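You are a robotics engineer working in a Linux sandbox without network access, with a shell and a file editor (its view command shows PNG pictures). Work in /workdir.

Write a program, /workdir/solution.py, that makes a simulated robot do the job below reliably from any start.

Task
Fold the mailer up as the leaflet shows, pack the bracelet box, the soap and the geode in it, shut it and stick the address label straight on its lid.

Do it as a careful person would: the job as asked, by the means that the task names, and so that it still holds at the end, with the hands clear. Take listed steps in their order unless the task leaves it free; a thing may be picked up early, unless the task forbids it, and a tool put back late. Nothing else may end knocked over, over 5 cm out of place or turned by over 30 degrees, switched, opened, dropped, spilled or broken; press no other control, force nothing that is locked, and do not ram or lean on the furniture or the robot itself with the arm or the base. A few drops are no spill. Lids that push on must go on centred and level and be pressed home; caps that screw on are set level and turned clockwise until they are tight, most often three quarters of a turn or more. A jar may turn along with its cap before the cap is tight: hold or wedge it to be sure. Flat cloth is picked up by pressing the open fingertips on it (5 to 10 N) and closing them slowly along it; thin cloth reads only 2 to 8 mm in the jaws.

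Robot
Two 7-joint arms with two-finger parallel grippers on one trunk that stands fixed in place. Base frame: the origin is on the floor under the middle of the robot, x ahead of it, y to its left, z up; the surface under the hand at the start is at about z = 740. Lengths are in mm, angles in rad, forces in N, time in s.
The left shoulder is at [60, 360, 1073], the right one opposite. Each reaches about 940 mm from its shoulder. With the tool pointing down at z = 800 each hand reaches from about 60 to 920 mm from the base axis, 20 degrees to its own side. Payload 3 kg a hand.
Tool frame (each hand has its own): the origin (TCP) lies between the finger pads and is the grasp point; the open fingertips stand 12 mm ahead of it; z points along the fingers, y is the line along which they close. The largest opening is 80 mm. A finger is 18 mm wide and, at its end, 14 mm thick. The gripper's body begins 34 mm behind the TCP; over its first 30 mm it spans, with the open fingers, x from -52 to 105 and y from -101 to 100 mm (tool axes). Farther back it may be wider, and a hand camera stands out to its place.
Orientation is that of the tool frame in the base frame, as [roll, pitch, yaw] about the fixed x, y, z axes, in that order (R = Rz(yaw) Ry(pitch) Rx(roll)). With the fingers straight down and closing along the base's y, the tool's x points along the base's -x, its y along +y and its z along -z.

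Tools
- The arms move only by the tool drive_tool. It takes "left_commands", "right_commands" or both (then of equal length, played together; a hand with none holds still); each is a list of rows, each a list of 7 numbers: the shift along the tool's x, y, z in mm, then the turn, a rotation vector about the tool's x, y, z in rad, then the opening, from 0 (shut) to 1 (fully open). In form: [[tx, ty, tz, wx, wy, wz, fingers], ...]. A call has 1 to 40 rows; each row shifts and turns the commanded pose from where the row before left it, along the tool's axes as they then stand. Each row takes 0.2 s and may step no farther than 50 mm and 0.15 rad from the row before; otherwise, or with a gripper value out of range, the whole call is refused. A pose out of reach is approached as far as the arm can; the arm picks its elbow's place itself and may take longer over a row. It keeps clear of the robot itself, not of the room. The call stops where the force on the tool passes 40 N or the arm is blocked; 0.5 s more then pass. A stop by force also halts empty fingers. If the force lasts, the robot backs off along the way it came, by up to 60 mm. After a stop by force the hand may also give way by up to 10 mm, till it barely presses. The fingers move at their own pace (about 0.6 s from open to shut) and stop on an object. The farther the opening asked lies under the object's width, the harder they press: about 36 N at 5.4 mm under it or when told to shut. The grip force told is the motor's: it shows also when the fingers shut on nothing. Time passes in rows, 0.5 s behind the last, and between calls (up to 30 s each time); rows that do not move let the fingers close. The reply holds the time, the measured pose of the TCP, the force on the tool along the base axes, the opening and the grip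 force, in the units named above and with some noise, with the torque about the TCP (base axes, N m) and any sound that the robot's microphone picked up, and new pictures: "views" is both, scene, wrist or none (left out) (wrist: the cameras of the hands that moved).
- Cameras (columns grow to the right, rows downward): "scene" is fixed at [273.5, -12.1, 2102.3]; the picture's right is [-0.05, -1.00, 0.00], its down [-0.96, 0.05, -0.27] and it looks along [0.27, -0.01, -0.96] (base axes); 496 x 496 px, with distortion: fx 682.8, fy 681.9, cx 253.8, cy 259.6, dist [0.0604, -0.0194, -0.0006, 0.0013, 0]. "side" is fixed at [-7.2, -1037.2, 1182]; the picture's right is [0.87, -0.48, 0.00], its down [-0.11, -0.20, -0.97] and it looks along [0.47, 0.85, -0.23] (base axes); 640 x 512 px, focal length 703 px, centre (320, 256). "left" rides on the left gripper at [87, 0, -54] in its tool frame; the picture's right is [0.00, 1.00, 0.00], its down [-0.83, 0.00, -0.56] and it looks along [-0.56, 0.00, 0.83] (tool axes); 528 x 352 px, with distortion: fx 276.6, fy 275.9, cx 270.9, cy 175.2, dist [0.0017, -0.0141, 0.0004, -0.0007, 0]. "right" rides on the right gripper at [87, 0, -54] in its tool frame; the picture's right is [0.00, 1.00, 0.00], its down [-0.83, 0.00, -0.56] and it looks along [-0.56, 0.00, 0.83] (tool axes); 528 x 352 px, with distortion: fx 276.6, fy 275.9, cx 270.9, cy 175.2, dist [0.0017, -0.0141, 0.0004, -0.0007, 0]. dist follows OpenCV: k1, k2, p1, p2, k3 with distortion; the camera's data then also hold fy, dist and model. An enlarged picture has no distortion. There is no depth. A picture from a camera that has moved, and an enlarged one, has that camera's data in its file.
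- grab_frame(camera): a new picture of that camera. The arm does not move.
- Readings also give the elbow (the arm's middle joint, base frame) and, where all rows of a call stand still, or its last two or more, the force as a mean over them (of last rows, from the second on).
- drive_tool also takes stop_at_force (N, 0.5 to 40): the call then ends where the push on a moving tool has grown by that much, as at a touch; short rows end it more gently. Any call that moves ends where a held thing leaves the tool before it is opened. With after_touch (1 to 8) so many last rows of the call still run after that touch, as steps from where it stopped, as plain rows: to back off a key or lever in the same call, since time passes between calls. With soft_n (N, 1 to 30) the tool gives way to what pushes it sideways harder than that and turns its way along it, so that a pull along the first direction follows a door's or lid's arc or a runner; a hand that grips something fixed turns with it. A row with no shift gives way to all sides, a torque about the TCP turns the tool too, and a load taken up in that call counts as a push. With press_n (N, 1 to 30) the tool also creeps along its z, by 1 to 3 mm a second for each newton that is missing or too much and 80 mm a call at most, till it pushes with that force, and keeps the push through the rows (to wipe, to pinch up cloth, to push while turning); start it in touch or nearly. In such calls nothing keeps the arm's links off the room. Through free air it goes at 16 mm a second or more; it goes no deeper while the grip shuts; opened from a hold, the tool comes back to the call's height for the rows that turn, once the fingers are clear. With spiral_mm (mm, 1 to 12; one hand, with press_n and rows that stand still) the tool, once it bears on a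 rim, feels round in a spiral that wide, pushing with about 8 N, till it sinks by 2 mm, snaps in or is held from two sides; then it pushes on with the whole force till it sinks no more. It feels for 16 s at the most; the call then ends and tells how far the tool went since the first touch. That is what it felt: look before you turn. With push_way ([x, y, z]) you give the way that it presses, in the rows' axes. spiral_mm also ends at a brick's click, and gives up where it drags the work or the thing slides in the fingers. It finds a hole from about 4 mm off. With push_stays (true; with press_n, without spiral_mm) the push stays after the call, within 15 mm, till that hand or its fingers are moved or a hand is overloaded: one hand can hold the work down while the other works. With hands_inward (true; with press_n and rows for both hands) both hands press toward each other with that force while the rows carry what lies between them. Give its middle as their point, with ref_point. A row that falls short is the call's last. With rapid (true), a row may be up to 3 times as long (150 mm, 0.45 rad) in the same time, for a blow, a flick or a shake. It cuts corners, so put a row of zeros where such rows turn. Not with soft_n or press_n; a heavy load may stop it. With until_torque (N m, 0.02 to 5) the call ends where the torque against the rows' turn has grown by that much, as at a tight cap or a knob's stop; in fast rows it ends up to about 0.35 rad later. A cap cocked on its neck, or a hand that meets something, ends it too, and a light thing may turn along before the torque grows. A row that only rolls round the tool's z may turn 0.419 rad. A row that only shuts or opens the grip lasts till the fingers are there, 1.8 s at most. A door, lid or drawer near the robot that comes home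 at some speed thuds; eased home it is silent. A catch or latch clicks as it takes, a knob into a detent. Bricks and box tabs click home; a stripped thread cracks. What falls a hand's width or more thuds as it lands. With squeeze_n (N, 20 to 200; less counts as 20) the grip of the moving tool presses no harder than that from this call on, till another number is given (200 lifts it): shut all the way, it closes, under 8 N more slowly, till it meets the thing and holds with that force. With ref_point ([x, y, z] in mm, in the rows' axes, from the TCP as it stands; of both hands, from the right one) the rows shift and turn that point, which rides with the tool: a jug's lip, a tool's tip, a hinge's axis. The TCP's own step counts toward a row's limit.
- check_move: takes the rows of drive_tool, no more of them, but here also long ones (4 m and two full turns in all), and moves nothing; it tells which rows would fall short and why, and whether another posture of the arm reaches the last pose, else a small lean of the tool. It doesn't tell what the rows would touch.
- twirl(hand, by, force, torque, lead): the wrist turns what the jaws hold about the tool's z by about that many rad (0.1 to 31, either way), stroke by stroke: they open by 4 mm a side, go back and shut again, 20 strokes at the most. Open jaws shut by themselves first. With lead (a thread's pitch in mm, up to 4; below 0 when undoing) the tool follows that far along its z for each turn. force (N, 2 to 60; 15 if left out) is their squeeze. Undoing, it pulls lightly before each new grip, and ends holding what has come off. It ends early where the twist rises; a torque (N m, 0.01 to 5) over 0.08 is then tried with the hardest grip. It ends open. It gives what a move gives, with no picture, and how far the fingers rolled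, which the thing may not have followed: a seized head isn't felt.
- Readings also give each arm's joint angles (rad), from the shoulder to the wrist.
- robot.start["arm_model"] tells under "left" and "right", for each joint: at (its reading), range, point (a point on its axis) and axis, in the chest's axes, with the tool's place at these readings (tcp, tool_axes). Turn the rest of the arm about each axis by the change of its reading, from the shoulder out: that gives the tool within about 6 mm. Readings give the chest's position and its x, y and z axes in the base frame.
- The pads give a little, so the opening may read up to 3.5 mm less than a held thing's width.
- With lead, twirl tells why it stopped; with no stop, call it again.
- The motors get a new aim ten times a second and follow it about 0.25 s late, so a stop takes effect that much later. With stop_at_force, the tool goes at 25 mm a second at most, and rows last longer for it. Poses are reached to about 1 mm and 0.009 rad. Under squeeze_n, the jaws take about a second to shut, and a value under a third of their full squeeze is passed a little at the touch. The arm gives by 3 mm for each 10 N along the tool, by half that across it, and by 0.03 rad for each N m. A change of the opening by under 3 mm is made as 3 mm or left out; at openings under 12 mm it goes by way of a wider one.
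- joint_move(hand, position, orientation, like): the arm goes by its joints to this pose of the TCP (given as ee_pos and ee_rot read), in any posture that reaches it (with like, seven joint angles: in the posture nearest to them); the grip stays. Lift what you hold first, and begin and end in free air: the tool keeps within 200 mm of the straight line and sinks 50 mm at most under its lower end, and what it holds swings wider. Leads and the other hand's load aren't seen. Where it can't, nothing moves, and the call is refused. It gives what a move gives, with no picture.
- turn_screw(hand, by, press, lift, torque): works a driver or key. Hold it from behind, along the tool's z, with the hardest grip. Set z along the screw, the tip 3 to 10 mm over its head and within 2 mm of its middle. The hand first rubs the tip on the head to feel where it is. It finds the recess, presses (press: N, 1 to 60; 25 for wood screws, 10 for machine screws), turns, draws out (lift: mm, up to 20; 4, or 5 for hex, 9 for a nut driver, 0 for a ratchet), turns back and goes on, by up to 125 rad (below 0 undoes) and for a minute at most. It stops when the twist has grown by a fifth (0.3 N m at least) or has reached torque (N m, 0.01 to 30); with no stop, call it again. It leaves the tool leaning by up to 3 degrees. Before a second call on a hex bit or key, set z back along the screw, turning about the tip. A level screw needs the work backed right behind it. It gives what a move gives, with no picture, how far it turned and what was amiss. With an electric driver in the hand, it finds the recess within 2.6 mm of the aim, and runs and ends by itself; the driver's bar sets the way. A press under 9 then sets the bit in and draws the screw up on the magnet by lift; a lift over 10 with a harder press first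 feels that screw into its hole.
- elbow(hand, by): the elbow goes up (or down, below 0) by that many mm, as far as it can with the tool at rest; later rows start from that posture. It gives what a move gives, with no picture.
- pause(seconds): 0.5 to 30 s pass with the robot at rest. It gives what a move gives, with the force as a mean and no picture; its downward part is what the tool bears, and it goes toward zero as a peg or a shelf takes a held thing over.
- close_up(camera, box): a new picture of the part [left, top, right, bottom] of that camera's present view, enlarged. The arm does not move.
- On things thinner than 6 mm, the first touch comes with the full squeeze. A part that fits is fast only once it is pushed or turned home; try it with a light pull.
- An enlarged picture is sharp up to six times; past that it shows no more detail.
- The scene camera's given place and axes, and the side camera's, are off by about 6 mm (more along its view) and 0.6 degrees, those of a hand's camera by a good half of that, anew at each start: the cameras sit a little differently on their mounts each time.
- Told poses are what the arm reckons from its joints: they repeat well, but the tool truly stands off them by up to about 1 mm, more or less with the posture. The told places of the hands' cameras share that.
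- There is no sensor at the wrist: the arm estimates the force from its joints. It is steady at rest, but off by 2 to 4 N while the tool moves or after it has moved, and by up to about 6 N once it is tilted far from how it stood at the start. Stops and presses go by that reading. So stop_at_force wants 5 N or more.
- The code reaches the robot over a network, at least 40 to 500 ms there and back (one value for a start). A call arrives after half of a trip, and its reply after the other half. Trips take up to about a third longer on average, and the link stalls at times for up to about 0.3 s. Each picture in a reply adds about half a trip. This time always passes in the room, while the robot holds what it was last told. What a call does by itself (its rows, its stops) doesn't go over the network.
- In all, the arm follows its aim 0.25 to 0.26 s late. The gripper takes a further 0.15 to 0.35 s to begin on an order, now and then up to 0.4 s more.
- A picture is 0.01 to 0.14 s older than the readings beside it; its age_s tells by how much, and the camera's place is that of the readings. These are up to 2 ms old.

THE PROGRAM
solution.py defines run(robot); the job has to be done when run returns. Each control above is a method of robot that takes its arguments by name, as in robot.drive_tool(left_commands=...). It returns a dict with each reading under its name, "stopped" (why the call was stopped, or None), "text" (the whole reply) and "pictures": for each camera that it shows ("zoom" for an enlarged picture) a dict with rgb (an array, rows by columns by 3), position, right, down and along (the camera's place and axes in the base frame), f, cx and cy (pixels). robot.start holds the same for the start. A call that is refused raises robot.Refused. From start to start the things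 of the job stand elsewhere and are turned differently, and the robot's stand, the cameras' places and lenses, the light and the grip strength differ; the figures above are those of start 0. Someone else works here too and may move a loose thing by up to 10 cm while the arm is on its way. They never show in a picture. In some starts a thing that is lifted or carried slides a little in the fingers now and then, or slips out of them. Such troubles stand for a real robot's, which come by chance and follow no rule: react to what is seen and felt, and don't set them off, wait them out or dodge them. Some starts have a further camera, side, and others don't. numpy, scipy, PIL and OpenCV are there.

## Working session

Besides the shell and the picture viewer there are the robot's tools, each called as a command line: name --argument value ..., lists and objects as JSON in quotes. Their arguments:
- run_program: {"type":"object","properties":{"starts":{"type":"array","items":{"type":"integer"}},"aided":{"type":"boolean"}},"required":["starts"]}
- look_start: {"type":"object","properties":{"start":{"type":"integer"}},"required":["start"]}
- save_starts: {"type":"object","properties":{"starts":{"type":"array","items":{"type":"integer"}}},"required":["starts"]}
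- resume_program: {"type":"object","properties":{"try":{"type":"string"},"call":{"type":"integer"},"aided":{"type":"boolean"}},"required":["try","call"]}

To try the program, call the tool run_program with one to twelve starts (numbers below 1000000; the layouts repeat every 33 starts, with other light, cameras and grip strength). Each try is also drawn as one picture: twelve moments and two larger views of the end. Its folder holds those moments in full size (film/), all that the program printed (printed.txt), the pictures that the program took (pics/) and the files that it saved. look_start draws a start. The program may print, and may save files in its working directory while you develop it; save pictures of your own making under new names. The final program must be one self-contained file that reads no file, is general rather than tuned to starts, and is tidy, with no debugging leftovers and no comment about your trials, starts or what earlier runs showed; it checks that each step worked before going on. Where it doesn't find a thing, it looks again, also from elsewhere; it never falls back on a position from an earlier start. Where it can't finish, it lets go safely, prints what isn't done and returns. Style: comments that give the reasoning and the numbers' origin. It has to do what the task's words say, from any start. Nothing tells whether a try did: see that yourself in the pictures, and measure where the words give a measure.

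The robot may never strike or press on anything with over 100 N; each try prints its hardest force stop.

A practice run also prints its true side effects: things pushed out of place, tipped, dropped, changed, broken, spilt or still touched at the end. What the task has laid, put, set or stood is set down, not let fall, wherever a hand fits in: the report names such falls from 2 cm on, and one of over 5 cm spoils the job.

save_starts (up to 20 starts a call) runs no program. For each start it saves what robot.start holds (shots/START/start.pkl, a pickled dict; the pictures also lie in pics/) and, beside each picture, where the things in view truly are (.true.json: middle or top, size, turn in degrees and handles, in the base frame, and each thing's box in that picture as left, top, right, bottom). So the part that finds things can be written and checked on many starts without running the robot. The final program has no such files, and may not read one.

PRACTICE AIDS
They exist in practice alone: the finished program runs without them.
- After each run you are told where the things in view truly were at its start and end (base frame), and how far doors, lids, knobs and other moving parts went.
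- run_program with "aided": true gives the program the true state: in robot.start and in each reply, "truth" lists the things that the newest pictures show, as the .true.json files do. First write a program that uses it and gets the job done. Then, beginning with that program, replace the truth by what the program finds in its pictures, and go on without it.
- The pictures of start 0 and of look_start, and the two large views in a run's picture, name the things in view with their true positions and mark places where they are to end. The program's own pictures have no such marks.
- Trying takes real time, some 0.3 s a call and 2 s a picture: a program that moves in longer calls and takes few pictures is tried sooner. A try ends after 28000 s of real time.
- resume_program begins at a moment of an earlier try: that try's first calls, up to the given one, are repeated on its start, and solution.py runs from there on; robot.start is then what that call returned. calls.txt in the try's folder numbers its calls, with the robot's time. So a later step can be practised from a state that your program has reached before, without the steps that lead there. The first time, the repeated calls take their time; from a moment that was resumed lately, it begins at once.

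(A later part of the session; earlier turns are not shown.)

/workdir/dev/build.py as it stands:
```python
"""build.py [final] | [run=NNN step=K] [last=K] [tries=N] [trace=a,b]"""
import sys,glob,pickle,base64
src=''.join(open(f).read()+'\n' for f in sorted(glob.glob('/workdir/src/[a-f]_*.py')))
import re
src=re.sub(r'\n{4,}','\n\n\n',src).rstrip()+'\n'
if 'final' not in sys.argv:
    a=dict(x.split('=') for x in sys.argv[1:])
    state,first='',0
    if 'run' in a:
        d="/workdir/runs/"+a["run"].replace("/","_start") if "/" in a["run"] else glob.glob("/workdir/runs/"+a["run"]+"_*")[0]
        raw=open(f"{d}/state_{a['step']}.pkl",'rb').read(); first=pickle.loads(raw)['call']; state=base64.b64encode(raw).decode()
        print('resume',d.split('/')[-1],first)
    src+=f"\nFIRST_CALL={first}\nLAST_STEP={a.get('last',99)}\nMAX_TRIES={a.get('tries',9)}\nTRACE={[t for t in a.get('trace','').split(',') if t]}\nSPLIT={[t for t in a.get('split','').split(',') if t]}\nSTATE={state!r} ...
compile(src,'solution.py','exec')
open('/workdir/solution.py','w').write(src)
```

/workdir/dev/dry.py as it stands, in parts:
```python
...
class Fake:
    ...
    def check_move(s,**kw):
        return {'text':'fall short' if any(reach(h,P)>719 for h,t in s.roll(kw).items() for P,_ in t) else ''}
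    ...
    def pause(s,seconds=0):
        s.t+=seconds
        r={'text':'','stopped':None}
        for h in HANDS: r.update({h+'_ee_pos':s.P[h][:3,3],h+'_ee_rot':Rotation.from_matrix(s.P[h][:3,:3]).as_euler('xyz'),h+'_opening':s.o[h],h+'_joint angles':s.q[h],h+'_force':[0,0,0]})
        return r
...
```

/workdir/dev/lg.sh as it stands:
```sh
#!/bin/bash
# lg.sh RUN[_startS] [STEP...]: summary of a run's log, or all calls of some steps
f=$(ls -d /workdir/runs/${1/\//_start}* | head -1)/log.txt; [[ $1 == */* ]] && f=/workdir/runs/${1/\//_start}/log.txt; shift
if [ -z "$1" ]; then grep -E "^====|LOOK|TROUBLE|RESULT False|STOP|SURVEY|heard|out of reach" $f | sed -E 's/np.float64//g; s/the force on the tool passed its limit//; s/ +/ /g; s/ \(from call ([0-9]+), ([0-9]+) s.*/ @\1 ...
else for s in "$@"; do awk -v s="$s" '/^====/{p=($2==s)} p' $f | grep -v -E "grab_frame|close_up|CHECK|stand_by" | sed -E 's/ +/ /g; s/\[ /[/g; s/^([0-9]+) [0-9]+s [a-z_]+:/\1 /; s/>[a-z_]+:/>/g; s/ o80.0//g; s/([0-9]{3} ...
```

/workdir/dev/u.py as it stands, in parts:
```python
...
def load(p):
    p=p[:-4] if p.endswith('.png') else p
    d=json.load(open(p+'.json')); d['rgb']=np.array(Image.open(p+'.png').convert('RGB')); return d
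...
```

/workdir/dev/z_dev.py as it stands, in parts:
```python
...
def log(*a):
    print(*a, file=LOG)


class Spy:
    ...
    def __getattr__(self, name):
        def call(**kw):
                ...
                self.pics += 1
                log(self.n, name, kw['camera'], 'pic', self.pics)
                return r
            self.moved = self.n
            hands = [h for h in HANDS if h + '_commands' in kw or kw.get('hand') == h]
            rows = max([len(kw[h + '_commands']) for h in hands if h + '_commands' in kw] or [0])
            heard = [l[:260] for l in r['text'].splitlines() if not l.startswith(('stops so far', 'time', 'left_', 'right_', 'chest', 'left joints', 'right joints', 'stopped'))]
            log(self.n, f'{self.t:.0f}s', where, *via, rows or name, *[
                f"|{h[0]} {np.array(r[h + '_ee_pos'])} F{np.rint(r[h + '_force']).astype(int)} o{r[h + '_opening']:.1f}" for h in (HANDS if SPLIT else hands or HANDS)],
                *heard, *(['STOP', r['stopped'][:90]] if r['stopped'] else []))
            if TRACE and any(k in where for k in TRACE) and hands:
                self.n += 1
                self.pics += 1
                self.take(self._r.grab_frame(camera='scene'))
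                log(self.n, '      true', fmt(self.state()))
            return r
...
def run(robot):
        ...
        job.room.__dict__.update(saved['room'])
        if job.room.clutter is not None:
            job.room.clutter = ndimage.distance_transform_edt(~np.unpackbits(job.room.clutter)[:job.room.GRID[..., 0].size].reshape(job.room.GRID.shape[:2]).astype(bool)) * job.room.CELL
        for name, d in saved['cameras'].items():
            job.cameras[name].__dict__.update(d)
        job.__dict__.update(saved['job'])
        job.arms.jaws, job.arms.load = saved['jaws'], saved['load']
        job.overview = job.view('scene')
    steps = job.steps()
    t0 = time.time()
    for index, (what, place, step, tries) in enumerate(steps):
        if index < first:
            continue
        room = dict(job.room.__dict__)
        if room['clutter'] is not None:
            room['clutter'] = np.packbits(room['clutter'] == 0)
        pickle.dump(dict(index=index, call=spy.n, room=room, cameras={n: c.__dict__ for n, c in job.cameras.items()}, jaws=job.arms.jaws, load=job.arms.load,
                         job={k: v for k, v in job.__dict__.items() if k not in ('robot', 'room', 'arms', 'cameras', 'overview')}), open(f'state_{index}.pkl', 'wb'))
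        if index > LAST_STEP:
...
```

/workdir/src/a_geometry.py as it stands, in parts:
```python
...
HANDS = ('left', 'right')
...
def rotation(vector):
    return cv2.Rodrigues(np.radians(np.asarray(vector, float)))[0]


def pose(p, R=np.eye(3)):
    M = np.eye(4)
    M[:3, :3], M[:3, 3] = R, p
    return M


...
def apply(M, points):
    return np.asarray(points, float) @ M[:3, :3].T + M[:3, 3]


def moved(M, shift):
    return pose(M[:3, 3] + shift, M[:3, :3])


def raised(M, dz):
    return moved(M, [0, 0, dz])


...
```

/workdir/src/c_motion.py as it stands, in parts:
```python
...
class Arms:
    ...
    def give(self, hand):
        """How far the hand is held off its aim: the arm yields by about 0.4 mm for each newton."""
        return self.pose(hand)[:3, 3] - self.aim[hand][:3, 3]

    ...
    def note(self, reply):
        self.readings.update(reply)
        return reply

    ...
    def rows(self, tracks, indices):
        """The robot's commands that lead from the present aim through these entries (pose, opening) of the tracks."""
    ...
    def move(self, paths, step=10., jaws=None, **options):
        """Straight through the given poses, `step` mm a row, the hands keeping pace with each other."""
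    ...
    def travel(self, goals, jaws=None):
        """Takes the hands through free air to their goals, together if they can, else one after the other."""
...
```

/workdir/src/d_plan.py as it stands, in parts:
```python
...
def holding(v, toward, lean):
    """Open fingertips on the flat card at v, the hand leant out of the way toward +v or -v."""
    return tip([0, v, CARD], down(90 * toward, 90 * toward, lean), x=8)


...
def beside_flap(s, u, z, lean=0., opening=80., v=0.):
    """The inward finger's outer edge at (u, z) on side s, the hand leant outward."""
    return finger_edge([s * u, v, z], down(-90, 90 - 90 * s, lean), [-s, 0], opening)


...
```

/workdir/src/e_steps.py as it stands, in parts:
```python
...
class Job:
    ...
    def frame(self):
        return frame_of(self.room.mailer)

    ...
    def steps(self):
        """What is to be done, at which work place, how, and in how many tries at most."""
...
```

```bash
cd /workdir && python3 - <<'E'
import re
s=open('dev/z_dev.py').read()
s=s.replace("    steps = job.steps()\n    t0 = time.time()\n","    if 'experiment' in globals():\n        try:\n            experiment(job)\n        except Exception:\n            print(traceback.format_exc()[-900:])\n        return\n    steps = job.steps()\n    t0 = time.time()\n")
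s=s.replace("""o{r[h + '_opening']:.1f}" for h""","""o{r[h + '_opening']:.1f}" + (f" e{np.rint(r[h + '_elbow']).astype(int)}" if 'arm' in (r['stopped'] or '') else '') for h""")
open('dev/z_dev.py','w').write(s)
s=open('dev/build.py').read()
s=s.replace("+open('/workdir/dev/z_dev.py').read()","+open('/workdir/dev/z_dev.py').read()+('\\n'+open('/workdir/dev/'+a['exp']+'.py').read() if 'exp' in a else '')")
open('dev/build.py','w').write(s)
E
mkdir -p dev/old && mv dev/e[0-9]*.py dev/old/
cat > dev/x1.py <<'E'
def experiment(job):
    arms, M = job.arms, job.frame()
    def show(tag, hand='left'):
        arms.pause(.6)
        print(tag, 'give', arms.give(hand), 'F', np.array(arms.readings[hand + '_force']), 'T', 10 * np.array(arms.readings[hand + '_ft_torque']))
    P = M @ holding(30, 1, 20)
    arms.travel({'left': raised(P, 28)}, {'left': 80.})
    arms.move({'left': raised(P, 4.5)}, 8)
    show('free')
    for d in (3, 7, 11):
        arms.move({'left': raised(P, -d)}, 1.5); show(f'd{d}')
    for dx in (-1.5, -3, -4.5):
        arms.move({'left': moved(P, [dx, 0, -11])}, 1); show(f'dx{dx}')
    for dy in (-2, -4, -6, -8, -10, -12, -14):
        arms.move({'left': moved(P, [-3, dy, -11])}, 1); show(f'dy{dy}')
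    print(arms.readings['left_joint angles'])
E
python3 dev/build.py run=070/11 step=3 exp=x1; W=210 dev/lg.sh 070/3 10 | head -48
```

```text
resume 070_start11 105
==== 10 roll the right wall (from call 285, 500 s, real 474 s)
287 1613 travel 18 |l [472 102 838.4] F[0 -1 2] o49.7 |r [522 -246 792.5] F[2 1 1] o79.7
288 1614 move 6 |l [472 102 788.2] F[-1 -1 -1] o49.7
289 1615 grip 1 |l [472 102 788.4] F[-1 -1 -1] o2.9
290 1618 move 2 |l [472 102 787.9] F[-3 1 7] o2.9
291 1621 move 5 |r [522 -215 780.3] F[1 0 1] o79.7
292 1623 move 21 |r [518 -70.8 813 ] F[3 -2 2] o79.4
293 1627 move 1 |l [473 102 786.8] F[0 -1 0] o39.9
294 1628 move 6 |l [472 101 838.1] F[-1 -2 1] o39.9
296 1629 travel 32 |l [710 172 853.8] F[0 0 2] o0.0
297 1630 move 25 |l [609 100 933.8] F[0 -1 3] o0.0
298 1631 move 1 |r [518 -69.5 809.3] F[1 3 4]
299 1634 move 3 |r [517 -61. 803.7] F[0 0 3] o60.3
300 1634 move 2 |r [517 -54.7 805.4] F[3 0 3] o48.4
301 1634 move 2 |r [517 -50.9 807.4] F[2 2 3] o38.4
302 1635 move 11 |r [517 -44.2 772.1] F[1 3 1] o37.8
303 1636 move 3 |r [517 -50.6 771.2] F[-1 0 1] o26.4
304 1637 move 2 |r [518 -54.2 771.3] F[1 3 1] o18.3
305 1638 move 2 |r [517 -57.6 771.4] F[1 2 0] o9.2
306 1642 move 12 |l [647 195 916.7] F[0 -2 2] o0.0
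307 1643 grip 1 |r [517 -57.2 771.6] F[1 3 0] o30.3
308 1644 move 7 |r [517 -57.2 836.7] F[2 3 -1] o29.9
310 1646>1660 travel 8 |r [530 -55.2 838.4] F[1 1 0] o9.1
311 1646>1661 land 3 |r [530 -53.9 823.6] F[-3 0 9] o9.1
312 1646>1661 land 11 |r [529 -53.3 805.7] F[-2 1 10] o9.1
313 1646>1663>1429 move 3 |r [529 -54.5 814.2] F[-1 2 -1] o9.0
314 1646>1663>1430 move 3 |r [530 -54.7 840 ] F[0 1 0] o9.0
 LOOK - FAILED true: x=528 y=29 yaw=-86 F=77 lfe=85 lo=27 lt=6 li=1 rbe=81 rfe=88 ro=52 rt=43 ri=69 [5.2s ]
 LOOK - FAILED true: x=528 y=29 yaw=-86 F=77 lfe=85 lo=27 lt=6 li=1 rbe=81 rfe=88 ro=52 rt=43 ri=69 [5.3s ]
 LOOK - FAILED true: x=528 y=29 yaw=-86 F=77 lfe=85 lo=27 lt=6 li=1 rbe=81 rfe=88 ro=52 rt=43 ri=69 [5.4s ]
 TROUBLE the mailer is not seen as it should be
330 1879 withdraw pause |l [563 212 1078.8] F[0 -2 1] o79.4 |r [563 -81.6 1079.4] F[2 3 1]
 LOOK - FAILED true: x=528 y=29 yaw=-86 F=77 lfe=85 lo=27 lt=6 li=1 rbe=81 rfe=88 ro=52 rt=43 ri=69 [5.4s ]
 LOOK - FAILED true: x=528 y=29 yaw=-86 F=77 lfe=85 lo=27 lt=6 li=1 rbe=81 rfe=88 ro=52 rt=43 ri=69 [5.5s ]
 LOOK - FAILED true: x=528 y=29 yaw=-86 F=77 lfe=85 lo=27 lt=6 li=1 rbe=81 rfe=88 ro=52 rt=43 ri=69 [5.5s ]
347 1613 travel 18 |l [472 101 839.3] F[0 -2 0] o50.4 |r [523 -247 792.1] F[3 2 1]
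348 1614 move 6 |l [482 101 808 ] F[2 -2 5] o50.8 STOP stopped in row 6 (left hand): the force on the tool passed its limit at 46 N (the readings
 TROUBLE stopped in row 6 (left hand): the force on the tool passed its limit at 46 N (the readings are from after the stop); the commanded pose is now the measured one
349 1879 withdraw pause |l [482 101 807.6] F[2 -1 5] o54.3 |r [523 -247 792.3] F[3 1 1]
350 1879 withdraw 11 |l [479 102 861.2] F[0 -2 0] o50.3
351 1879 withdraw 11 |r [523 -259 845.6] F[2 1 0]
 LOOK x=547 y=15 yaw=-89 F=82 B=67 L=-19 T=18 lbe=85 lfe=94 lo=26 lt=10(+4.0) li=-3(-4.1) rbe=86(+5.7) rfe=88 ro=53 rt=84(+41.4) ri=88(+19.8) [1.8s 0.99]
358 1613 travel 14 |l [491 83.1 838.4] F[0 -1 2] o50.1 |r [541 -265 792.1] F[2 2 1]
359 1614 move 6 |l [490 82.8 788.1] F[0 -2 1] o50.1
360 1615 grip 1 |l [490 82.8 788.2] F[-1 -2 0] o2.9
361 1618 move 2 |l [490 82.7 787.7] F[-2 -1 6] o2.9
362 1621 move 14 |r [536 -138 765 ] F[4 1 2] o79.6
363 1623 move 21 |r [535 -89. 812.2] F[4 2 1]
```

resume_program --try "070_start11" --call 105 --aided true

```text
start 11: the program ran to its end; ended at 174 s after 23 calls; force stops 1, the hardest at 40 N; side effects: mailer is still touched; picture: runs/071_start11/film.png
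truly, at the start (base frame, mm): mailer middle [619.0, -86.0, 742.0], turned -68.0 degrees; bracelet box middle [567.0, 256.0, 749.0], turned 58.0 degrees; mailer inside top [623.0, -84.0, 743.0], turned -68.0 degrees; soap middle [716.0, 211.0, 749.0], turned -117.0 degrees; geode middle [792.0, 308.0, 749.0], turned 87.0 degrees; address label middle [495.0, -317.0, 815.0], turned -96.0 degrees; label feeder middle [555.0, -323.0, 777.0], turned -96.0 degrees; mailer right front ear middle [586.0, -222.0, 742.0], turned to -0.0 degrees (shut 90.0, open 0.0); mailer front wall middle [542.0, -117.0, 742.0], turned to -0.0 degrees (shut 90.0, open 0.0); mailer right outer wall middle [665.0, -199.0, 742.0], turned to -0.0 degrees (shut 90.0, open 0.0); mailer right wall top middle [677.0, -229.0, 742.0], turned to -0.0 degrees (shut 90.0, open 0.0); mailer right inner wall middle [689.0, -258.0, 742.0], turned to -0.0 degrees (shut 90.0, open 0.0); mailer left inner wall middle [549.0, 87.0, 742.0], turned to -0.0 degrees (shut 90.0, open 0.0); mailer left back ear middle [652.0, 50.0, 742.0], turned to -0.0 degrees (shut 90.0, open 0.0); mailer left lid wing middle [733.0, 72.0, 742.0], turned to -0.0 degrees (shut 90.0, open 0.0); mailer left front ear middle [501.0, -11.0, 742.0], turned to -0.0 degrees (shut 90.0, open 0.0)
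truly, at the end (base frame, mm): mailer middle [565.0, 47.0, 742.0], turned 0.0 degrees; bracelet box middle [692.0, 425.0, 749.0], turned 89.0 degrees; mailer inside top [565.0, 51.0, 743.0], turned 0.0 degrees; soap middle [790.0, 521.0, 749.0], turned -180.0 degrees; geode middle [805.0, 314.0, 749.0], turned -11.0 degrees; address label middle [495.0, -317.0, 815.0], turned -96.0 degrees; mailer back wall middle [565.0, 131.0, 742.0], turned to -0.0 degrees (shut 90.0, open 0.0); mailer front wall middle [566.0, -35.0, 742.0], turned to 0.0 degrees (shut 90.0, open 0.0); mailer right outer wall middle [688.0, 48.0, 742.0], turned to 0.1 degrees (shut 90.0, open 0.0); mailer left outer wall middle [443.0, 47.0, 742.0], turned to 0.1 degrees (shut 90.0, open 0.0); mailer right back ear middle [679.0, 129.0, 742.0], turned to 0.5 degrees (shut 90.0, open 0.0); mailer left back ear middle [451.0, 129.0, 742.0], turned to 0.9 degrees (shut 90.0, open 0.0); mailer lid middle [565.0, 212.0, 742.0], turned to 0.1 degrees (shut 90.0, open 0.0); mailer right wall top middle [720.0, 48.0, 742.0], turned to 0.0 degrees (shut 90.0, open 0.0); mailer right front ear middle [679.0, -34.0, 742.0], turned to 0.1 degrees (shut 90.0, open 0.0); mailer left front ear middle [452.0, -35.0, 742.0], turned to 0.1 degrees (shut 90.0, open 0.0)
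truly, parts that move: mailer right front ear turns from 90 (shut) to 0 (open) degrees: -0 at the start, -0 to 0.1 on the way, 0.1 at the end; mailer front wall turns from 90 (shut) to 0 (open) degrees: -0 at the start, -0 to -0 on the way, 0 at the end; mailer right outer wall turns from 90 (shut) to 0 (open) degrees: -0 at the start, -0 to 0.1 on the way, 0.1 at the end; mailer right wall top turns from 90 (shut) to 0 (open) degrees: -0 at the start, -0 to -0 on the way, 0 at the end; mailer right inner wall turns from 90 (shut) to 0 (open) degrees: -0 at the start, -0 to -0 on the way, -0 at the end; mailer left inner wall turns from 90 (shut) to 0 (open) degrees: -0 at the start, -0 to -0 on the way, 0 at the end; mailer left back ear turns from 90 (shut) to 0 (open) degrees: -0 at the start, -0 to 0.9 on the way, 0.9 at the end; mailer left lid wing turns from 90 (shut) to 0 (open) degrees: -0 at the start, -0 to -0 on the way, 0 at the end
free give [-0.8 -0.   0.9] F [1.  1.2 1.9] T [ 0.6 -0.5  2. ]
d3 give [-0.5 -0.   3.6] F [-1.9  1.   9.8] T [1.1 0.2 2.8]
d7 give [-0.5 -0.   7.4] F [-5.2  1.9 19.3] T [1.6 1.2 2.8]
d11 give [-0.4 -0.1 11.3] F [-8.4  2.8 28.8] T [2.1 1.9 3. ]
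dx-1.5 give [ 1.1 -0.1 11.3] F [-4.7  2.2 27.8] T [2.1 2.4 2.9]
dx-3 give [ 2.6 -0.1 11.3] F [-1.   1.7 26.7] T [1.8 2.6 2.4]
dx-4.5 give [ 4.1 -0.1 11.3] F [ 2.7  1.1 25.4] T [1.9 3.3 2.2]
dy-2 give [ 2.6  1.9 11.3] F [-2.   4.4 26.9] T [2.4 2.5 2.1]
dy-4 give [ 2.6  3.8 11.3] F [-1.7  8.4 27.2] T [2.7 2.6 1.5]
Traceback (most recent call last):
  File "solution.py", line 2055, in run
    experiment(job)
    ~~~~~~~~~~^^^^^
  File "solution.py", line 2112, in experiment
    arms.move({'left': moved(P, [-3, dy, -11])}, 1); show(f'dy{dy}')
    ~~~~~~~~~^^^^^^^^^^^^^^^^^^^^^^^^^^^^^^^^^^^^^^
  File "solution.py", line 725, in move
    if self.play(tracks, **options):
       ~~~~~~~~~^^^^^^^^^^^^^^^^^^^
  File "solution.py", line 702, in play
    raise Knock(reply['stopped']) if reply['stopped'] else Trouble('a hand did not reach its place')
<run_path>.Knock: stopped in row 2 (left hand): the force on the tool passed its limit at 40 N (the readings are from after the stop); the commanded pose is now the measured one
```

```bash
cd /workdir && python3 - <<'E'
import re,glob,numpy as np
S={'l':np.array([60,360.]),'r':np.array([60,-360.])}
seen=set()
for f in sorted(glob.glob('runs/0[67]*/log.txt')):
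    L=open(f).read().splitlines()
    for a,b in zip(L,L[1:]):
        if ' land ' in a and ' land ' in b and 'STOP' not in b:
            g=lambda s:re.search(r'\|([lr]) \[([^\]]*)\] F\[([^\]]*)\]',s)
            ma,mb=g(a),g(b)
            p=np.array(mb[2].split(),float);F=np.array(mb[3].split(),float)-np.array(ma[3].split(),float)
            if F[2]<15: continue
            d=S[mb[1]]-p[:2]; r=np.linalg.norm(d); d/=r
            key=(f,b.split()[2])
            if key in seen: continue
            seen.add(key)
            print(f[5:16],b.split()[2].split(':')[0][:12].ljust(12),mb[1],p.round(),f'r{r:.0f}',F,f'radial {F[:2]@d/F[2]:.2f} tang {(d[0]*F[1]-d[1]*F[0])/F[2]:.2f}')
E
```

```text
064_start6/ fold_front   l [525. 115. 757.] r525 [-9.  1. 28.] radial 0.30 tang 0.12
065_start6/ fold_front   l [526. 116. 757.] r526 [-7.  2. 28.] radial 0.25 tang 0.05
066_start6/ fold_front   l [525. 115. 757.] r525 [-10.   2.  30.] radial 0.33 tang 0.10
066_start6/ curl_tuck    r [526. 239. 757.] r759 [-3. -2. 17.] radial 0.20 tang -0.07
066_start6/ fold_back    r [526.  66. 757.] r631 [ -6. -10.  25.] radial 0.45 tang 0.13
066_start6/ fold_ears    l [469. 345. 755.] r409 [-7. -1. 30.] radial 0.23 tang 0.04
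066_start6/ roll_side    r [484.  85. 815.] r614 [-8. -5. 27.] radial 0.34 tang -0.09
066_start6/ seat_sides   l [483. 257. 813.] r435 [-9.  2. 31.] radial 0.30 tang 0.01
067_start6/ seat_sides   r [490.  83. 814.] r618 [-6. -4. 24.] radial 0.29 tang -0.06
067_start6/ lay_label    l [495. 188. 814.] r468 [-2. -1. 17.] radial 0.09 tang 0.10
067_start6/ smooth_label l [493. 240. 813.] r449 [-2. -2. 22.] radial 0.06 tang 0.11
069_start14 fold_front   l [519. 136. 757.] r511 [-7.  2. 31.] radial 0.23 tang 0.04
069_start14 curl_tuck    r [522. 260. 757.] r773 [-3. -5. 20.] radial 0.29 tang 0.03
069_start14 fold_back    r [521.  87. 757.] r642 [-8. -8. 26.] radial 0.44 tang 0.01
070_start11 fold_front   l [565.  75. 757.] r580 [-8.  3. 25.] radial 0.34 tang 0.05
070_start14 fold_front   l [519. 136. 757.] r511 [-10.   2.  30.] radial 0.33 tang 0.09
070_start14 curl_tuck    r [521. 258. 757.] r771 [-4. -7. 19.] radial 0.42 tang 0.05
070_start14 fold_back    r [521.  86. 757.] r642 [-6. -8. 26.] radial 0.38 tang 0.06
070_start14 fold_ears    l [467. 378. 755.] r407 [-7.  0. 28.] radial 0.25 tang -0.01
070_start18 fold_front   l [525.  85. 757.] r540 [-8.  2. 27.] radial 0.29 tang 0.09
070_start18 curl_tuck    r [526. 208. 758.] r735 [-3. -8. 22.] radial 0.37 tang 0.13
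070_start18 fold_back    r [525.  36. 757.] r611 [-8. -5. 25.] radial 0.37 tang -0.06
070_start18 fold_ears    l [519. 359. 755.] r459 [-10.   1.  29.] radial 0.34 tang -0.03
070_start3/ fold_front   l [526. -44. 757.] r617 [-7.  3. 23.] radial 0.32 tang 0.10
070_start3/ curl_tuck    r [527.  79. 758.] r641 [-7. -5. 25.] radial 0.34 tang -0.05
070_start3/ fold_back    r [526. -94. 757.] r536 [-7. -2. 31.] radial 0.23 tang -0.06
070_start3/ fold_ears    l [521. 209. 755.] r485 [-6.  2. 24.] radial 0.26 tang -0.00
```

```bash
cd /workdir
python3 dev/build.py run=070/14 step=6 last=6 tries=1 trace=move_box split=move_box; W=200 dev/lg.sh 070/14 6 | head -12; dev/lg.sh 070/14 | sed -n '/==== 5/,/==== 7/p'
```

```text
resume 070_start14 189
==== 6 turn the box (from call 189, 335 s, real 299 s)
191 1521 travel 16 |r [546 50.1 838 ] F[1 1 2] o36.0
192 1522 move 7 |r [545 51.1 788.6] F[-1 0 0] o36.0
193 1523 grip 1 |r [546 50.2 788.3] F[-1 0 -1] o3.1
194 1529 move 40 |r [410 176 789.4] F[0 0 1] o2.7
195 1530 grip 1 |r [410 176 789.3] F[0 1 1] o31.6
196 1531 move 5 |r [409 175 839.1] F[0 0 -1] o31.6
 LOOK - FAILED true: x=442 y=191 yaw=-79 F=73 lbe=-1 lfe=-1 rfe=-1 [2.4s ]
 LOOK - FAILED true: x=442 y=191 yaw=-79 F=73 lbe=-1 lfe=-1 rfe=-1 [2.1s ]
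 LOOK x=422(-19.8) y=187(-4.3) yaw=-79 F=111(+37.5) B=16 L=-26 T=22 [0.5s 0.85]
 RESULT False
213 1521 travel 29 |r [386 153 838.7] F[-1 1 0] o35.7
==== 5 fold the back wall @163 268s
 LOOK x=520 y=111 yaw=0 F=79 B=48 T=21 [0.99]
 LOOK x=521 y=110 yaw=0 F=80 B=73 L=-18(+2.5) T=14 [0.99]
==== 6 turn the box @189 335s
 LOOK - FAILED true: x=442 y=191 yaw=-79 F=73 lbe=-1 lfe=-1 rfe=-1 []
 LOOK - FAILED true: x=442 y=191 yaw=-79 F=73 lbe=-1 lfe=-1 rfe=-1 []
 LOOK x=422(-19.8) y=187(-4.3) yaw=-79 F=111(+37.5) B=16 L=-26 T=22 [0.85]
 RESULT False
 TROUBLE the front wall is not in the jaws
 LOOK x=475 y=205 yaw=-74 F=80 B=66 L=-20 T=14 [0.99]
 LOOK x=465 y=200 yaw=-90 F=80 B=64 L=-21 T=14 [0.99]
==== 7 fold the right ears @234 419s
```

resume_program --try "070_start14" --call 189 --aided true

```text
start 14: the program ran to its end; ended at 392 s after 69 calls; force stops 0; side effects: none; picture: runs/072_start14/film.png
truly, at the start (base frame, mm): mailer middle [532.0, 33.0, 741.0], turned -125.0 degrees; bracelet box middle [426.0, 318.0, 749.0], turned -32.0 degrees; mailer inside top [535.0, 31.0, 743.0], turned -125.0 degrees; soap middle [699.0, 266.0, 749.0], turned 179.0 degrees; geode middle [547.0, 364.0, 749.0], turned -111.0 degrees; address label middle [412.0, -292.0, 815.0], turned -77.0 degrees; mailer right back ear middle [533.0, -106.0, 741.0], turned to 0.0 degrees (shut 90.0, open 0.0); mailer right outer wall middle [461.0, -67.0, 741.0], turned to -0.0 degrees (shut 90.0, open 0.0); mailer right wall top middle [442.0, -93.0, 741.0], turned to 0.0 degrees (shut 90.0, open 0.0); mailer right inner wall middle [424.0, -119.0, 741.0], turned to 0.0 degrees (shut 90.0, open 0.0); mailer back wall middle [600.0, -15.0, 741.0], turned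 to -0.0 degrees (shut 90.0, open 0.0); mailer right lid wing middle [607.0, -146.0, 741.0], turned to 0.0 degrees (shut 90.0, open 0.0); mailer right front ear middle [400.0, -12.0, 741.0], turned to -0.0 degrees (shut 90.0, open 0.0); label feeder middle [470.0, -278.0, 777.0], turned -77.0 degrees; mailer lid middle [666.0, -62.0, 741.0], turned to -0.0 degrees (shut 90.0, open 0.0); mailer left front ear middle [531.0, 173.0, 741.0], turned to -0.0 degrees (shut 90.0, open 0.0)
truly, at the end (base frame, mm): mailer middle [464.0, 201.0, 741.0], turned -90.0 degrees; bracelet box middle [585.0, 590.0, 749.0], turned -90.0 degrees; mailer inside top [468.0, 201.0, 743.0], turned -90.0 degrees; soap middle [760.0, 403.0, 749.0], turned 179.0 degrees; geode middle [640.0, 464.0, 749.0], turned 173.0 degrees; address label middle [412.0, -292.0, 815.0], turned -77.0 degrees; mailer right lid wing middle [577.0, 98.0, 833.0], turned to 0.0 degrees (shut 90.0, open 0.0); mailer left lid wing middle [578.0, 304.0, 833.0], turned to 0.1 degrees (shut 90.0, open 0.0); mailer left front ear middle [406.0, 315.0, 769.0], turned to -0.9 degrees (shut 90.0, open 0.0); mailer right front ear middle [405.0, 88.0, 769.0], turned to -0.9 degrees (shut 90.0, open 0.0); mailer tuck flap middle [626.0, 201.0, 892.0], turned to 16.1 degrees (shut 90.0, open 0.0); mailer right back ear middle [529.0, 87.0, 767.0], turned to -1.1 degrees (shut 90.0, open 0.0); mailer left back ear middle [530.0, 315.0, 767.0], turned to -1.1 degrees (shut 90.0, open 0.0); mailer right inner wall middle [463.0, 15.0, 742.0], turned to -0.0 degrees (shut 90.0, open 0.0); mailer left inner wall middle [465.0, 388.0, 742.0], turned to -0.0 degrees (shut 90.0, open 0.0); mailer right wall top middle [464.0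, 47.0, 742.0], turned to 0.0 degrees (shut 90.0, open 0.0)
truly, parts that move: mailer right back ear turns from 90 (shut) to 0 (open) degrees: 0 at the start, -3.1 to 0.1 on the way, -1.1 at the end; mailer right outer wall turns from 90 (shut) to 0 (open) degrees: -0 at the start, -0 to 0.2 on the way, 0.1 at the end; mailer right wall top turns from 90 (shut) to 0 (open) degrees: 0 at the start, 0 to 0 on the way, 0 at the end; mailer right inner wall turns from 90 (shut) to 0 (open) degrees: 0 at the start, 0 to 0 on the way, -0 at the end; mailer back wall turns from 90 (shut) to 0 (open) degrees: -0 at the start, -0 to 136.1 on the way, 67.2 at the end; mailer right lid wing turns from 90 (shut) to 0 (open) degrees: 0 at the start, 0 to 0 on the way, 0 at the end; mailer right front ear turns from 90 (shut) to 0 (open) degrees: -0 at the start, -6.7 to 0.1 on the way, -0.9 at the end; mailer lid turns from 90 (shut) to 0 (open) degrees: -0 at the start, -44.8 to 10.3 on the way, -21.7 at the end
258 calls, 391 s, real 91 s
```

```bash
cd /workdir && W=150 dev/lg.sh 072/14 6 | paste - - | cut -c1-270 | sed -E 's/\|l \[[^]]*\] F\[[^]]*\]( o[0-9.]+)?//' | head -36; python3 - <<'E'
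import pickle
for s in (14,3,18):
    print(s,pickle.load(open(f'/workdir/runs/070_start{s}/state_6.pkl','rb'))['room']['edge'],pickle.load(open(f'/workdir/runs/070_start{s}/state_6.pkl','rb'))['job']['places'])
E
```

```text
==== 6 turn the box (from call 191, 338 s, real 0 s)	193 1521 travel 16  |r [546 49.5 838.3] F[0 2 -2] o36.0
194 true x=521 y=110 yaw=0 F=80 B=74 L=-20 T=16 lfe=-1 rbe=-1 rfe=-1	195 1522 move 2  |r [545 49.9 823.6] F[0 1 1] o36.0
196 true x=521 y=110 yaw=0 F=80 B=74 L=-20 T=16 lfe=-1 rbe=-1 rfe=-1	197 1522 move 2  |r [546 50. 808.8] F[1 1 1] o36.0
198 true x=521 y=110 yaw=0 F=80 B=74 L=-20 T=16 lfe=-1 rbe=-1 rfe=-1	199 1522 move 2  |r [545 50.5 794.9] F[1 0 2] o36.0
200 true x=521 y=110 yaw=0 F=80 B=74 L=-20 T=16 lfe=-1 rbe=-1 rfe=-1	201 1522 move 1  |r [546 50.7 787.4] F[1 1 2] o36.0
202 true x=521 y=110 yaw=0 F=80 B=74 L=-20 T=16 lfe=-1 rbe=-1 rfe=-1	203 1523 grip 1  |r [546 50.4 787.4] F[1 1 2] o2.7
204 true x=521 y=105 yaw=0 F=90 B=71 L=-20 lfe=-1 rbe=-1 rfe=-1	205 1529 move 2  |r [534 70.3 787.5] F[0 -2 1] o2.7
206 true x=509 y=125 yaw=0 F=90 B=69 L=-21 T=16 lfe=-1 rbe=-1 rfe=-1	207 1529 move 2  |r [524 90.3 788.2] F[2 0 1] o3.1
208 true x=499 y=144 yaw=0 F=90 B=69 L=-21 T=16 lfe=-1 rbe=-1 rfe=-1	209 1529 move 2  |r [511 111 787.8] F[0 1 1] o2.7
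210 true x=487 y=165 yaw=0 F=90 B=68 L=-21 T=16 lfe=-1 rbe=-1 rfe=-1	211 1529 move 2  |r [500 131 788.3] F[0 1 0] o3.1
212 true x=475 y=185 yaw=0 F=90 B=68 L=-21 T=16 lfe=-1 rbe=-1 rfe=-1	213 1529 move 2  |r [492 139 787.8] F[0 0 0] o2.7
214 true x=470 y=195 yaw=-3 F=90 B=68 L=-22 T=16 lfe=-1 rbe=-1 rfe=-1	215 1529 move 2  |r [486 138 787.7] F[1 0 1] o3.1
216 true x=469 y=196 yaw=-9 F=90 B=68 L=-22 T=16 lfe=-1 rbe=-1 rfe=-1	217 1529 move 2  |r [479 136 788.3] F[0 0 0] o3.1
218 true x=469 y=196 yaw=-15 F=89 B=68 L=-22 T=16 lfe=-1 rbe=-1 rfe=-1	219 1529 move 2  |r [473 136 788.5] F[0 -1 0] o2.7
220 true x=469 y=196 yaw=-20 F=89 B=68 L=-22 T=16 lfe=-1 rbe=-1 rfe=-1	221 1529 move 2  |r [466 136 788.1] F[0 -2 0] o3.1
222 true x=467 y=196 yaw=-26 F=89 B=68 L=-22 T=16 lfe=-1 rbe=-1 rfe=-1	223 1529 move 2  |r [459 137 788.3] F[-1 -1 1] o2.7
224 true x=467 y=196 yaw=-32 F=90 B=68 L=-22 lfe=-1 rbe=-1 rfe=-1	225 1529 move 2  |r [453 137 788.3] F[1 1 1] o2.7
226 true x=467 y=196 yaw=-38 F=89 B=68 L=-22 lfe=-1 rbe=-1 rfe=-1	227 1529 move 2  |r [447 140 787.9] F[1 1 1] o3.1
228 true x=466 y=197 yaw=-44 F=89 B=68 L=-22 lfe=-1 rbe=-1 rfe=-1	229 1529 move 2  |r [440 142 787.8] F[1 0 1] o2.7
230 true x=466 y=197 yaw=-49 F=90 B=68 L=-22 lfe=-1 rbe=-1 rfe=-1	231 1529 move 2  |r [435 146 787.6] F[0 0 2] o2.7
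232 true x=465 y=198 yaw=-55 F=90 B=68 L=-22 lfe=-1 rbe=-1 rfe=-1	233 1529 move 2  |r [429 150 788.2] F[0 1 1] o3.1
234 true x=465 y=199 yaw=-61 F=90 B=68 L=-22 lfe=-1 rbe=-1 rfe=-1	235 1529 move 2  |r [425 154 787.7] F[0 1 2] o2.7
236 true x=465 y=199 yaw=-67 F=90 B=67 L=-22 lfe=-1 rbe=-1 rfe=-1	237 1529 move 2  |r [420 159 788.2] F[-1 -1 3] o3.1
238 true x=465 y=199 yaw=-73 F=90 B=67 L=-22 lfe=-1 rbe=-1 rfe=-1	239 1529 move 2  |r [415 164 787.8] F[-1 0 2] o2.7
240 true x=465 y=200 yaw=-79 F=90 B=67 L=-22 lfe=-1 rbe=-1 rfe=-1	241 1529 move 2  |r [413 169 788.3] F[0 -1 -1] o3.1
242 true x=464 y=201 yaw=-84 F=90 B=67 L=-22 lfe=-1 rbe=-1 rfe=-1	243 1529 move 2  |r [409 176 788.1] F[0 -2 0] o2.7
244 true x=464 y=201 yaw=-90 F=90 B=67 L=-22 lfe=-1 rbe=-1 rfe=-1	245 1530 grip 1  |r [409 176 788.2] F[1 -2 0] o32.0
246 true x=464 y=201 yaw=-90 F=80 B=67 L=-22 lfe=-1 rbe=-1 rfe=-1	247 1531 move 2  |r [410 175 807.3] F[0 -1 -2] o32.0
248 true x=464 y=201 yaw=-90 F=80 B=67 L=-22 lfe=-1 rbe=-1 rfe=-1	249 1531 move 2  |r [409 176 827.8] F[0 -1 -1] o32.0
250 true x=464 y=201 yaw=-90 F=80 B=67 L=-22 lfe=-1 rbe=-1 rfe=-1	251 1531 move 1  |r [409 175 838.2] F[1 -2 -1] o32.0
252 true x=464 y=201 yaw=-90 F=80 B=67 L=-22 lfe=-1 rbe=-1 rfe=-1	255 true x=464 y=201 yaw=-90 T=16 lbe=-1 lfe=-1 rbe=-1 rfe=-1
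 LOOK x=464 y=201 yaw=-90 F=80 B=67 L=-20 T=14 [0.4s 0.99]	 RESULT True
14 350.0 {'walls': {'x': np.float64(520.0), 'y': 110.0, 'yaw': 0.0}, 'sides': {'x': np.float64(470.0), 'y': 200.0, 'yaw': -90.0}, 'lid': {'x': np.float64(520.0), 'y': 110.0, 'yaw': -90.0}}
3 400.0 {'walls': {'x': np.float64(525.0), 'y': -70.0, 'yaw': 0.0}, 'sides': {'x': np.float64(525.0), 'y': 30.0, 'yaw': -90.0}, 'lid': {'x': np.float64(525.0), 'y': 30.0, 'yaw': -90.0}}
18 400.0 {'walls': {'x': np.float64(525.0), 'y': 60.0, 'yaw': 0.0}, 'sides': {'x': np.float64(525.0), 'y': 180.0, 'yaw': -90.0}, 'lid': {'x': np.float64(525.0), 'y': 80.0, 'yaw': -90.0}}
```

```bash
cd /workdir && ls runs/070_start18 | grep -v -E "look_|state_|good_" ; tail -3 runs/070_start18/calls.txt | cut -c1-300; W=260 dev/lg.sh 070/18 10 | head -12; cat runs/070_start18/pics/*right.json | tail -c 700
```

```text
calls.txt
film
film.png
log.txt
pics
printed.txt
solution.py
372 672.5 s close_up
373 672.8 s grab_frame
374 673.0 s grab_frame
==== 10 roll the right wall (from call 318, 587 s, real 555 s)
320 1613 travel 19 |l [465 253 838.6] F[-1 -1 0] o49.7 |r [498 -98.3 792.7] F[-1 2 -1] o79.9
321 1614 move 6 |l [465 253 787.5] F[-1 0 -1] o49.7
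322 1615 grip 1 |l [468 253 792.2] F[2 -2 10] o7.0
323 1618 move 2 |l [469 253 792.3] F[1 0 16] o6.8
324 1621 move 5 |r [497 -66.9 779.1] F[-2 -2 0] o79.9
325 1623 move 22 |r [500 43.4 835.2] F[-2 -1 -1] o79.9 right hand out of reach, approached as far as the arm can: row 17 (row 17: the arm would meet the other arm; short by 7.0 mm and 0.0 rad)
 TROUBLE a hand did not reach its place
326 1879 withdraw pause |l [469 253 792.5] F[1 -1 16] o6.5 |r [500 43.3 835.2] F[-2 -1 -1] o79.9
327 1879 withdraw 1 |l [468 253 794.2] F[-1 -1 -2] o29.7
328 1879 withdraw 11 |l [466 253 840.3] F[-1 -2 -1] o29.7
 LOOK - FAILED true: x=519 y=278 yaw=-124 F=70 lbe=82 lfe=83 lo=30 lt=7 li=1 rfe=92 ro=45 rt=8 ri=1 [5.5s ]
3, 0.5611, -0.8262], "f": 276.6, "cx": 270.9, "cy": 175.2, "fy": 275.9, "dist": [0.0017, -0.0141, 0.0004, -0.0007, 0], "model": "radial", "age_s": 0.052}{"position": [491.6, -71.0, 1087.4], "right": [-0.9662, 0.2575, -0.0011], "down": [0.1837, 0.692, 0.6981], "along": [0.1805, 0.6744, -0.7159], "f": 276.6, "cx": 270.9, "cy": 175.2, "fy": 275.9, "dist": [0.0017, -0.0141, 0.0004, -0.0007, 0], "model": "radial", "age_s": 0.038}{"position": [513.1, 16.8, 1087.0], "right": [-0.9659, 0.2589, 0.0005], "down": [0.1853, 0.69, 0.6997], "along": [0.1808, 0.6759, -0.7145], "f": 276.6, "cx": 270.9, "cy": 175.2, "fy": 275.9, "dist": [0.0017, -0.0141, 0.0004, -0.0007, 0], "model": "radial", "age_s": 0.048}
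```

```bash
cd /workdir && cat > dev/x2.py <<'E'
def experiment(job):
    arms, M = job.arms, job.frame()
    def joints(hand):
        model = job.robot.start['arm_model'][hand]
        T, J = pose(arms.readings['chest position'], np.transpose(arms.readings['chest axes'])), []
        for point, axis, at, angle in zip(model['point'], model['axis'], model['at'], arms.readings[hand + '_joint angles']):
            J.append(apply(T, point))
            R = rotation(np.degrees(angle - at) * np.array(axis))
            T = T @ pose(point - R @ point, R)
        return np.rint(J).astype(int)
    def show(tag):
        for h in HANDS:
            print(tag, h[0], np.round(arms.readings[h + '_joint angles'], 2).tolist(), joints(h)[[3, 4, 6]].tolist())
        tr = {'right': [(M @ beside_flap(1, u, 70, lean, 80, -14), 80.) for u, lean in ((200, 20), (170, 20), (140, 20), (110, 20), (90, 20), (70, 20), (48, 24), (44, 0), (20, 0))]}
        print('   ', job.robot.check_move(**arms.rows(tr, range(9)))['text'][:150])
    show('now')
    for h, by in (('right', -80), ('right', 160), ('left', -80), ('left', 160)):
        r = arms.note(job.robot.elbow(hand=h, by=by))
        show(f'{h}{by}')
E
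python3 dev/build.py run=070/18 step=10 exp=x2
```

```text
resume 070_start18 318
```

resume_program --try "070_start18" --call 324 --aided true

```text
start 18: the program ran to its end; ended at 610 s after 11 calls; force stops 0; side effects: mailer front is still touched; mailer right inner is still touched; picture: runs/073_start18/film.png
truly, at the start (base frame, mm): mailer middle [635.0, 41.0, 742.0], turned -174.0 degrees; bracelet box middle [666.0, 255.0, 749.0], turned -143.0 degrees; mailer inside top [635.0, 37.0, 743.0], turned -174.0 degrees; soap middle [494.0, 209.0, 749.0], turned -116.0 degrees; geode middle [771.0, 269.0, 749.0], turned 66.0 degrees; address label middle [558.0, -315.0, 815.0], turned -90.0 degrees; label feeder middle [618.0, -315.0, 777.0], turned -90.0 degrees; mailer right lid wing middle [548.0, -133.0, 742.0], turned to -0.0 degrees (shut 90.0, open 0.0); mailer tuck flap middle [658.0, -200.0, 741.0], turned to 0.0 degrees (shut 90.0, open 0.0); mailer lid middle [651.0, -122.0, 742.0], turned to 0.0 degrees (shut 90.0, open 0.0); mailer right back ear middle [530.0, -51.0, 742.0], turned to -0.0 degrees (shut 90.0, open 0.0); mailer back wall middle [643.0, -42.0, 742.0], turned to -0.0 degrees (shut 90.0, open 0.0); mailer left lid wing middle [754.0, -113.0, 742.0], turned to -0.0 degrees (shut 90.0, open 0.0); mailer right outer wall middle [513.0, 29.0, 742.0], turned to -0.0 degrees (shut 90.0, open 0.0); mailer right wall top middle [481.0, 26.0, 742.0], turned to -0.0 degrees (shut 90.0, open 0.0); mailer left back ear middle [756.0, -29.0, 742.0], turned to -0.0 degrees (shut 90.0, open 0.0)
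truly, at the end (base frame, mm): mailer middle [534.0, 183.0, 742.0], turned -92.0 degrees; bracelet box middle [692.0, 416.0, 749.0], turned -90.0 degrees; mailer inside top [538.0, 183.0, 743.0], turned -92.0 degrees; soap middle [609.0, 522.0, 749.0], turned -179.0 degrees; geode middle [805.0, 330.0, 749.0], turned -11.0 degrees; address label middle [558.0, -315.0, 815.0], turned -90.0 degrees; mailer left front ear middle [500.0, 278.0, 774.0], turned to 83.4 degrees (shut 90.0, open 0.0); mailer front wall middle [473.0, 186.0, 769.0], turned to 75.8 degrees (shut 90.0, open 0.0); mailer right inner wall middle [527.0, 12.0, 792.0], turned to 1.4 degrees (shut 90.0, open 0.0); mailer left outer wall middle [539.0, 302.0, 756.0], turned to 30.0 degrees (shut 90.0, open 0.0); mailer left wall top middle [540.0, 330.0, 773.0], turned to 6.8 degrees (shut 90.0, open 0.0); mailer right wall top middle [528.0, 37.0, 772.0], turned to 8.4 degrees (shut 90.0, open 0.0); mailer left back ear middle [581.0, 275.0, 776.0], turned to 81.5 degrees (shut 90.0, open 0.0); mailer left inner wall middle [541.0, 355.0, 792.0], turned to 1.2 degrees (shut 90.0, open 0.0); mailer right outer wall middle [529.0, 65.0, 756.0], turned to 29.5 degrees (shut 90.0, open 0.0); mailer back wall middle [599.0, 181.0, 768.0], turned to 67.1 degrees (shut 90.0, open 0.0)
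truly, parts that move: mailer right lid wing turns from 90 (shut) to 0 (open) degrees: -0 at the start, -0 to -0 on the way, 0 at the end; mailer tuck flap turns from 90 (shut) to 0 (open) degrees: 0 at the start, 0 to 43.3 on the way, 16.2 at the end; mailer lid turns from 90 (shut) to 0 (open) degrees: 0 at the start, -47 to 10.1 on the way, -23.4 at the end; mailer right back ear turns from 90 (shut) to 0 (open) degrees: -0 at the start, -3.4 to 138.5 on the way, 79.8 at the end; mailer back wall turns from 90 (shut) to 0 (open) degrees: -0 at the start, -0 to 136.3 on the way, 67.1 at the end; mailer left lid wing turns from 90 (shut) to 0 (open) degrees: -0 at the start, -0 to 0.1 on the way, 0.1 at the end; mailer right outer wall turns from 90 (shut) to 0 (open) degrees: -0 at the start, -9.7 to 59.3 on the way, 29.5 at the end; mailer right wall top turns from 90 (shut) to 0 (open) degrees: -0 at the start, -0.3 to 21.5 on the way, 8.4 at the end
now l [0.99, 0.36, -0.59, 2.59, 0.72, 0.3, -1.87] [[195, 238, 1344], [381, 230, 999], [467, 253, 893]]
now r [-1.68, -0.72, 2.31, 2.24, 1.42, 0.69, -0.43] [[148, -118, 1274], [415, -83, 988], [495, -93, 875]]
    right hand would fall short: row 5, 6, 7, 8, 9 (row 5: the arm would meet the other arm; short by 7.0 mm and 0.0 rad; no clear posture reaches the las
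right-80 l [0.99, 0.36, -0.59, 2.59, 0.72, 0.3, -1.87] [[195, 237, 1344], [381, 230, 998], [467, 254, 892]]
right-80 r [-1.4, -1.06, 1.99, 2.23, 1.66, 1.04, -0.44] [[84, -59, 1198], [416, -82, 988], [496, -93, 876]]
    right hand would fall short: row 5, 6, 7, 8, 9 (row 5: the arm would meet the other arm; short by 9.0 mm and 0.0 rad; no clear posture reaches the las
right160 l [0.99, 0.36, -0.59, 2.59, 0.72, 0.3, -1.87] [[195, 238, 1344], [381, 230, 998], [467, 253, 893]]
right160 r [-2.04, -0.55, 2.68, 2.25, 1.17, 0.46, -0.33] [[197, -173, 1303], [414, -89, 987], [497, -92, 876]]
    right hand would fall short: row 5, 6, 7, 8, 9 (row 5: the arm would meet the other arm; short by 5.0 mm and 0.0 rad; no clear posture reaches the las
left-80 l [1.6, 0.8, -1.14, 2.51, 1.33, 0.73, -2.24] [[127, 107, 1269], [396, 202, 999], [468, 254, 893]]
left-80 r [-2.04, -0.55, 2.68, 2.25, 1.18, 0.47, -0.34] [[196, -173, 1303], [414, -90, 987], [496, -92, 876]]
    right hand would fall short: row 4, 5, 6, 7, 8, 9 (row 4: the arm would meet the other arm; short by 23.0 mm and 0.0 rad; no clear posture reaches the
left160 l [0.52, 0.29, -0.21, 2.63, 0.22, 0.22, -1.5] [[214, 292, 1353], [379, 260, 999], [468, 252, 893]]
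left160 r [-2.04, -0.55, 2.68, 2.25, 1.18, 0.47, -0.34] [[197, -173, 1303], [414, -89, 987], [497, -92, 876]]
    right hand would fall short: row 8, 9 (row 8: the arm would meet the other arm; short by 22.0 mm and 0.384 rad; another posture of the arm reaches the
```

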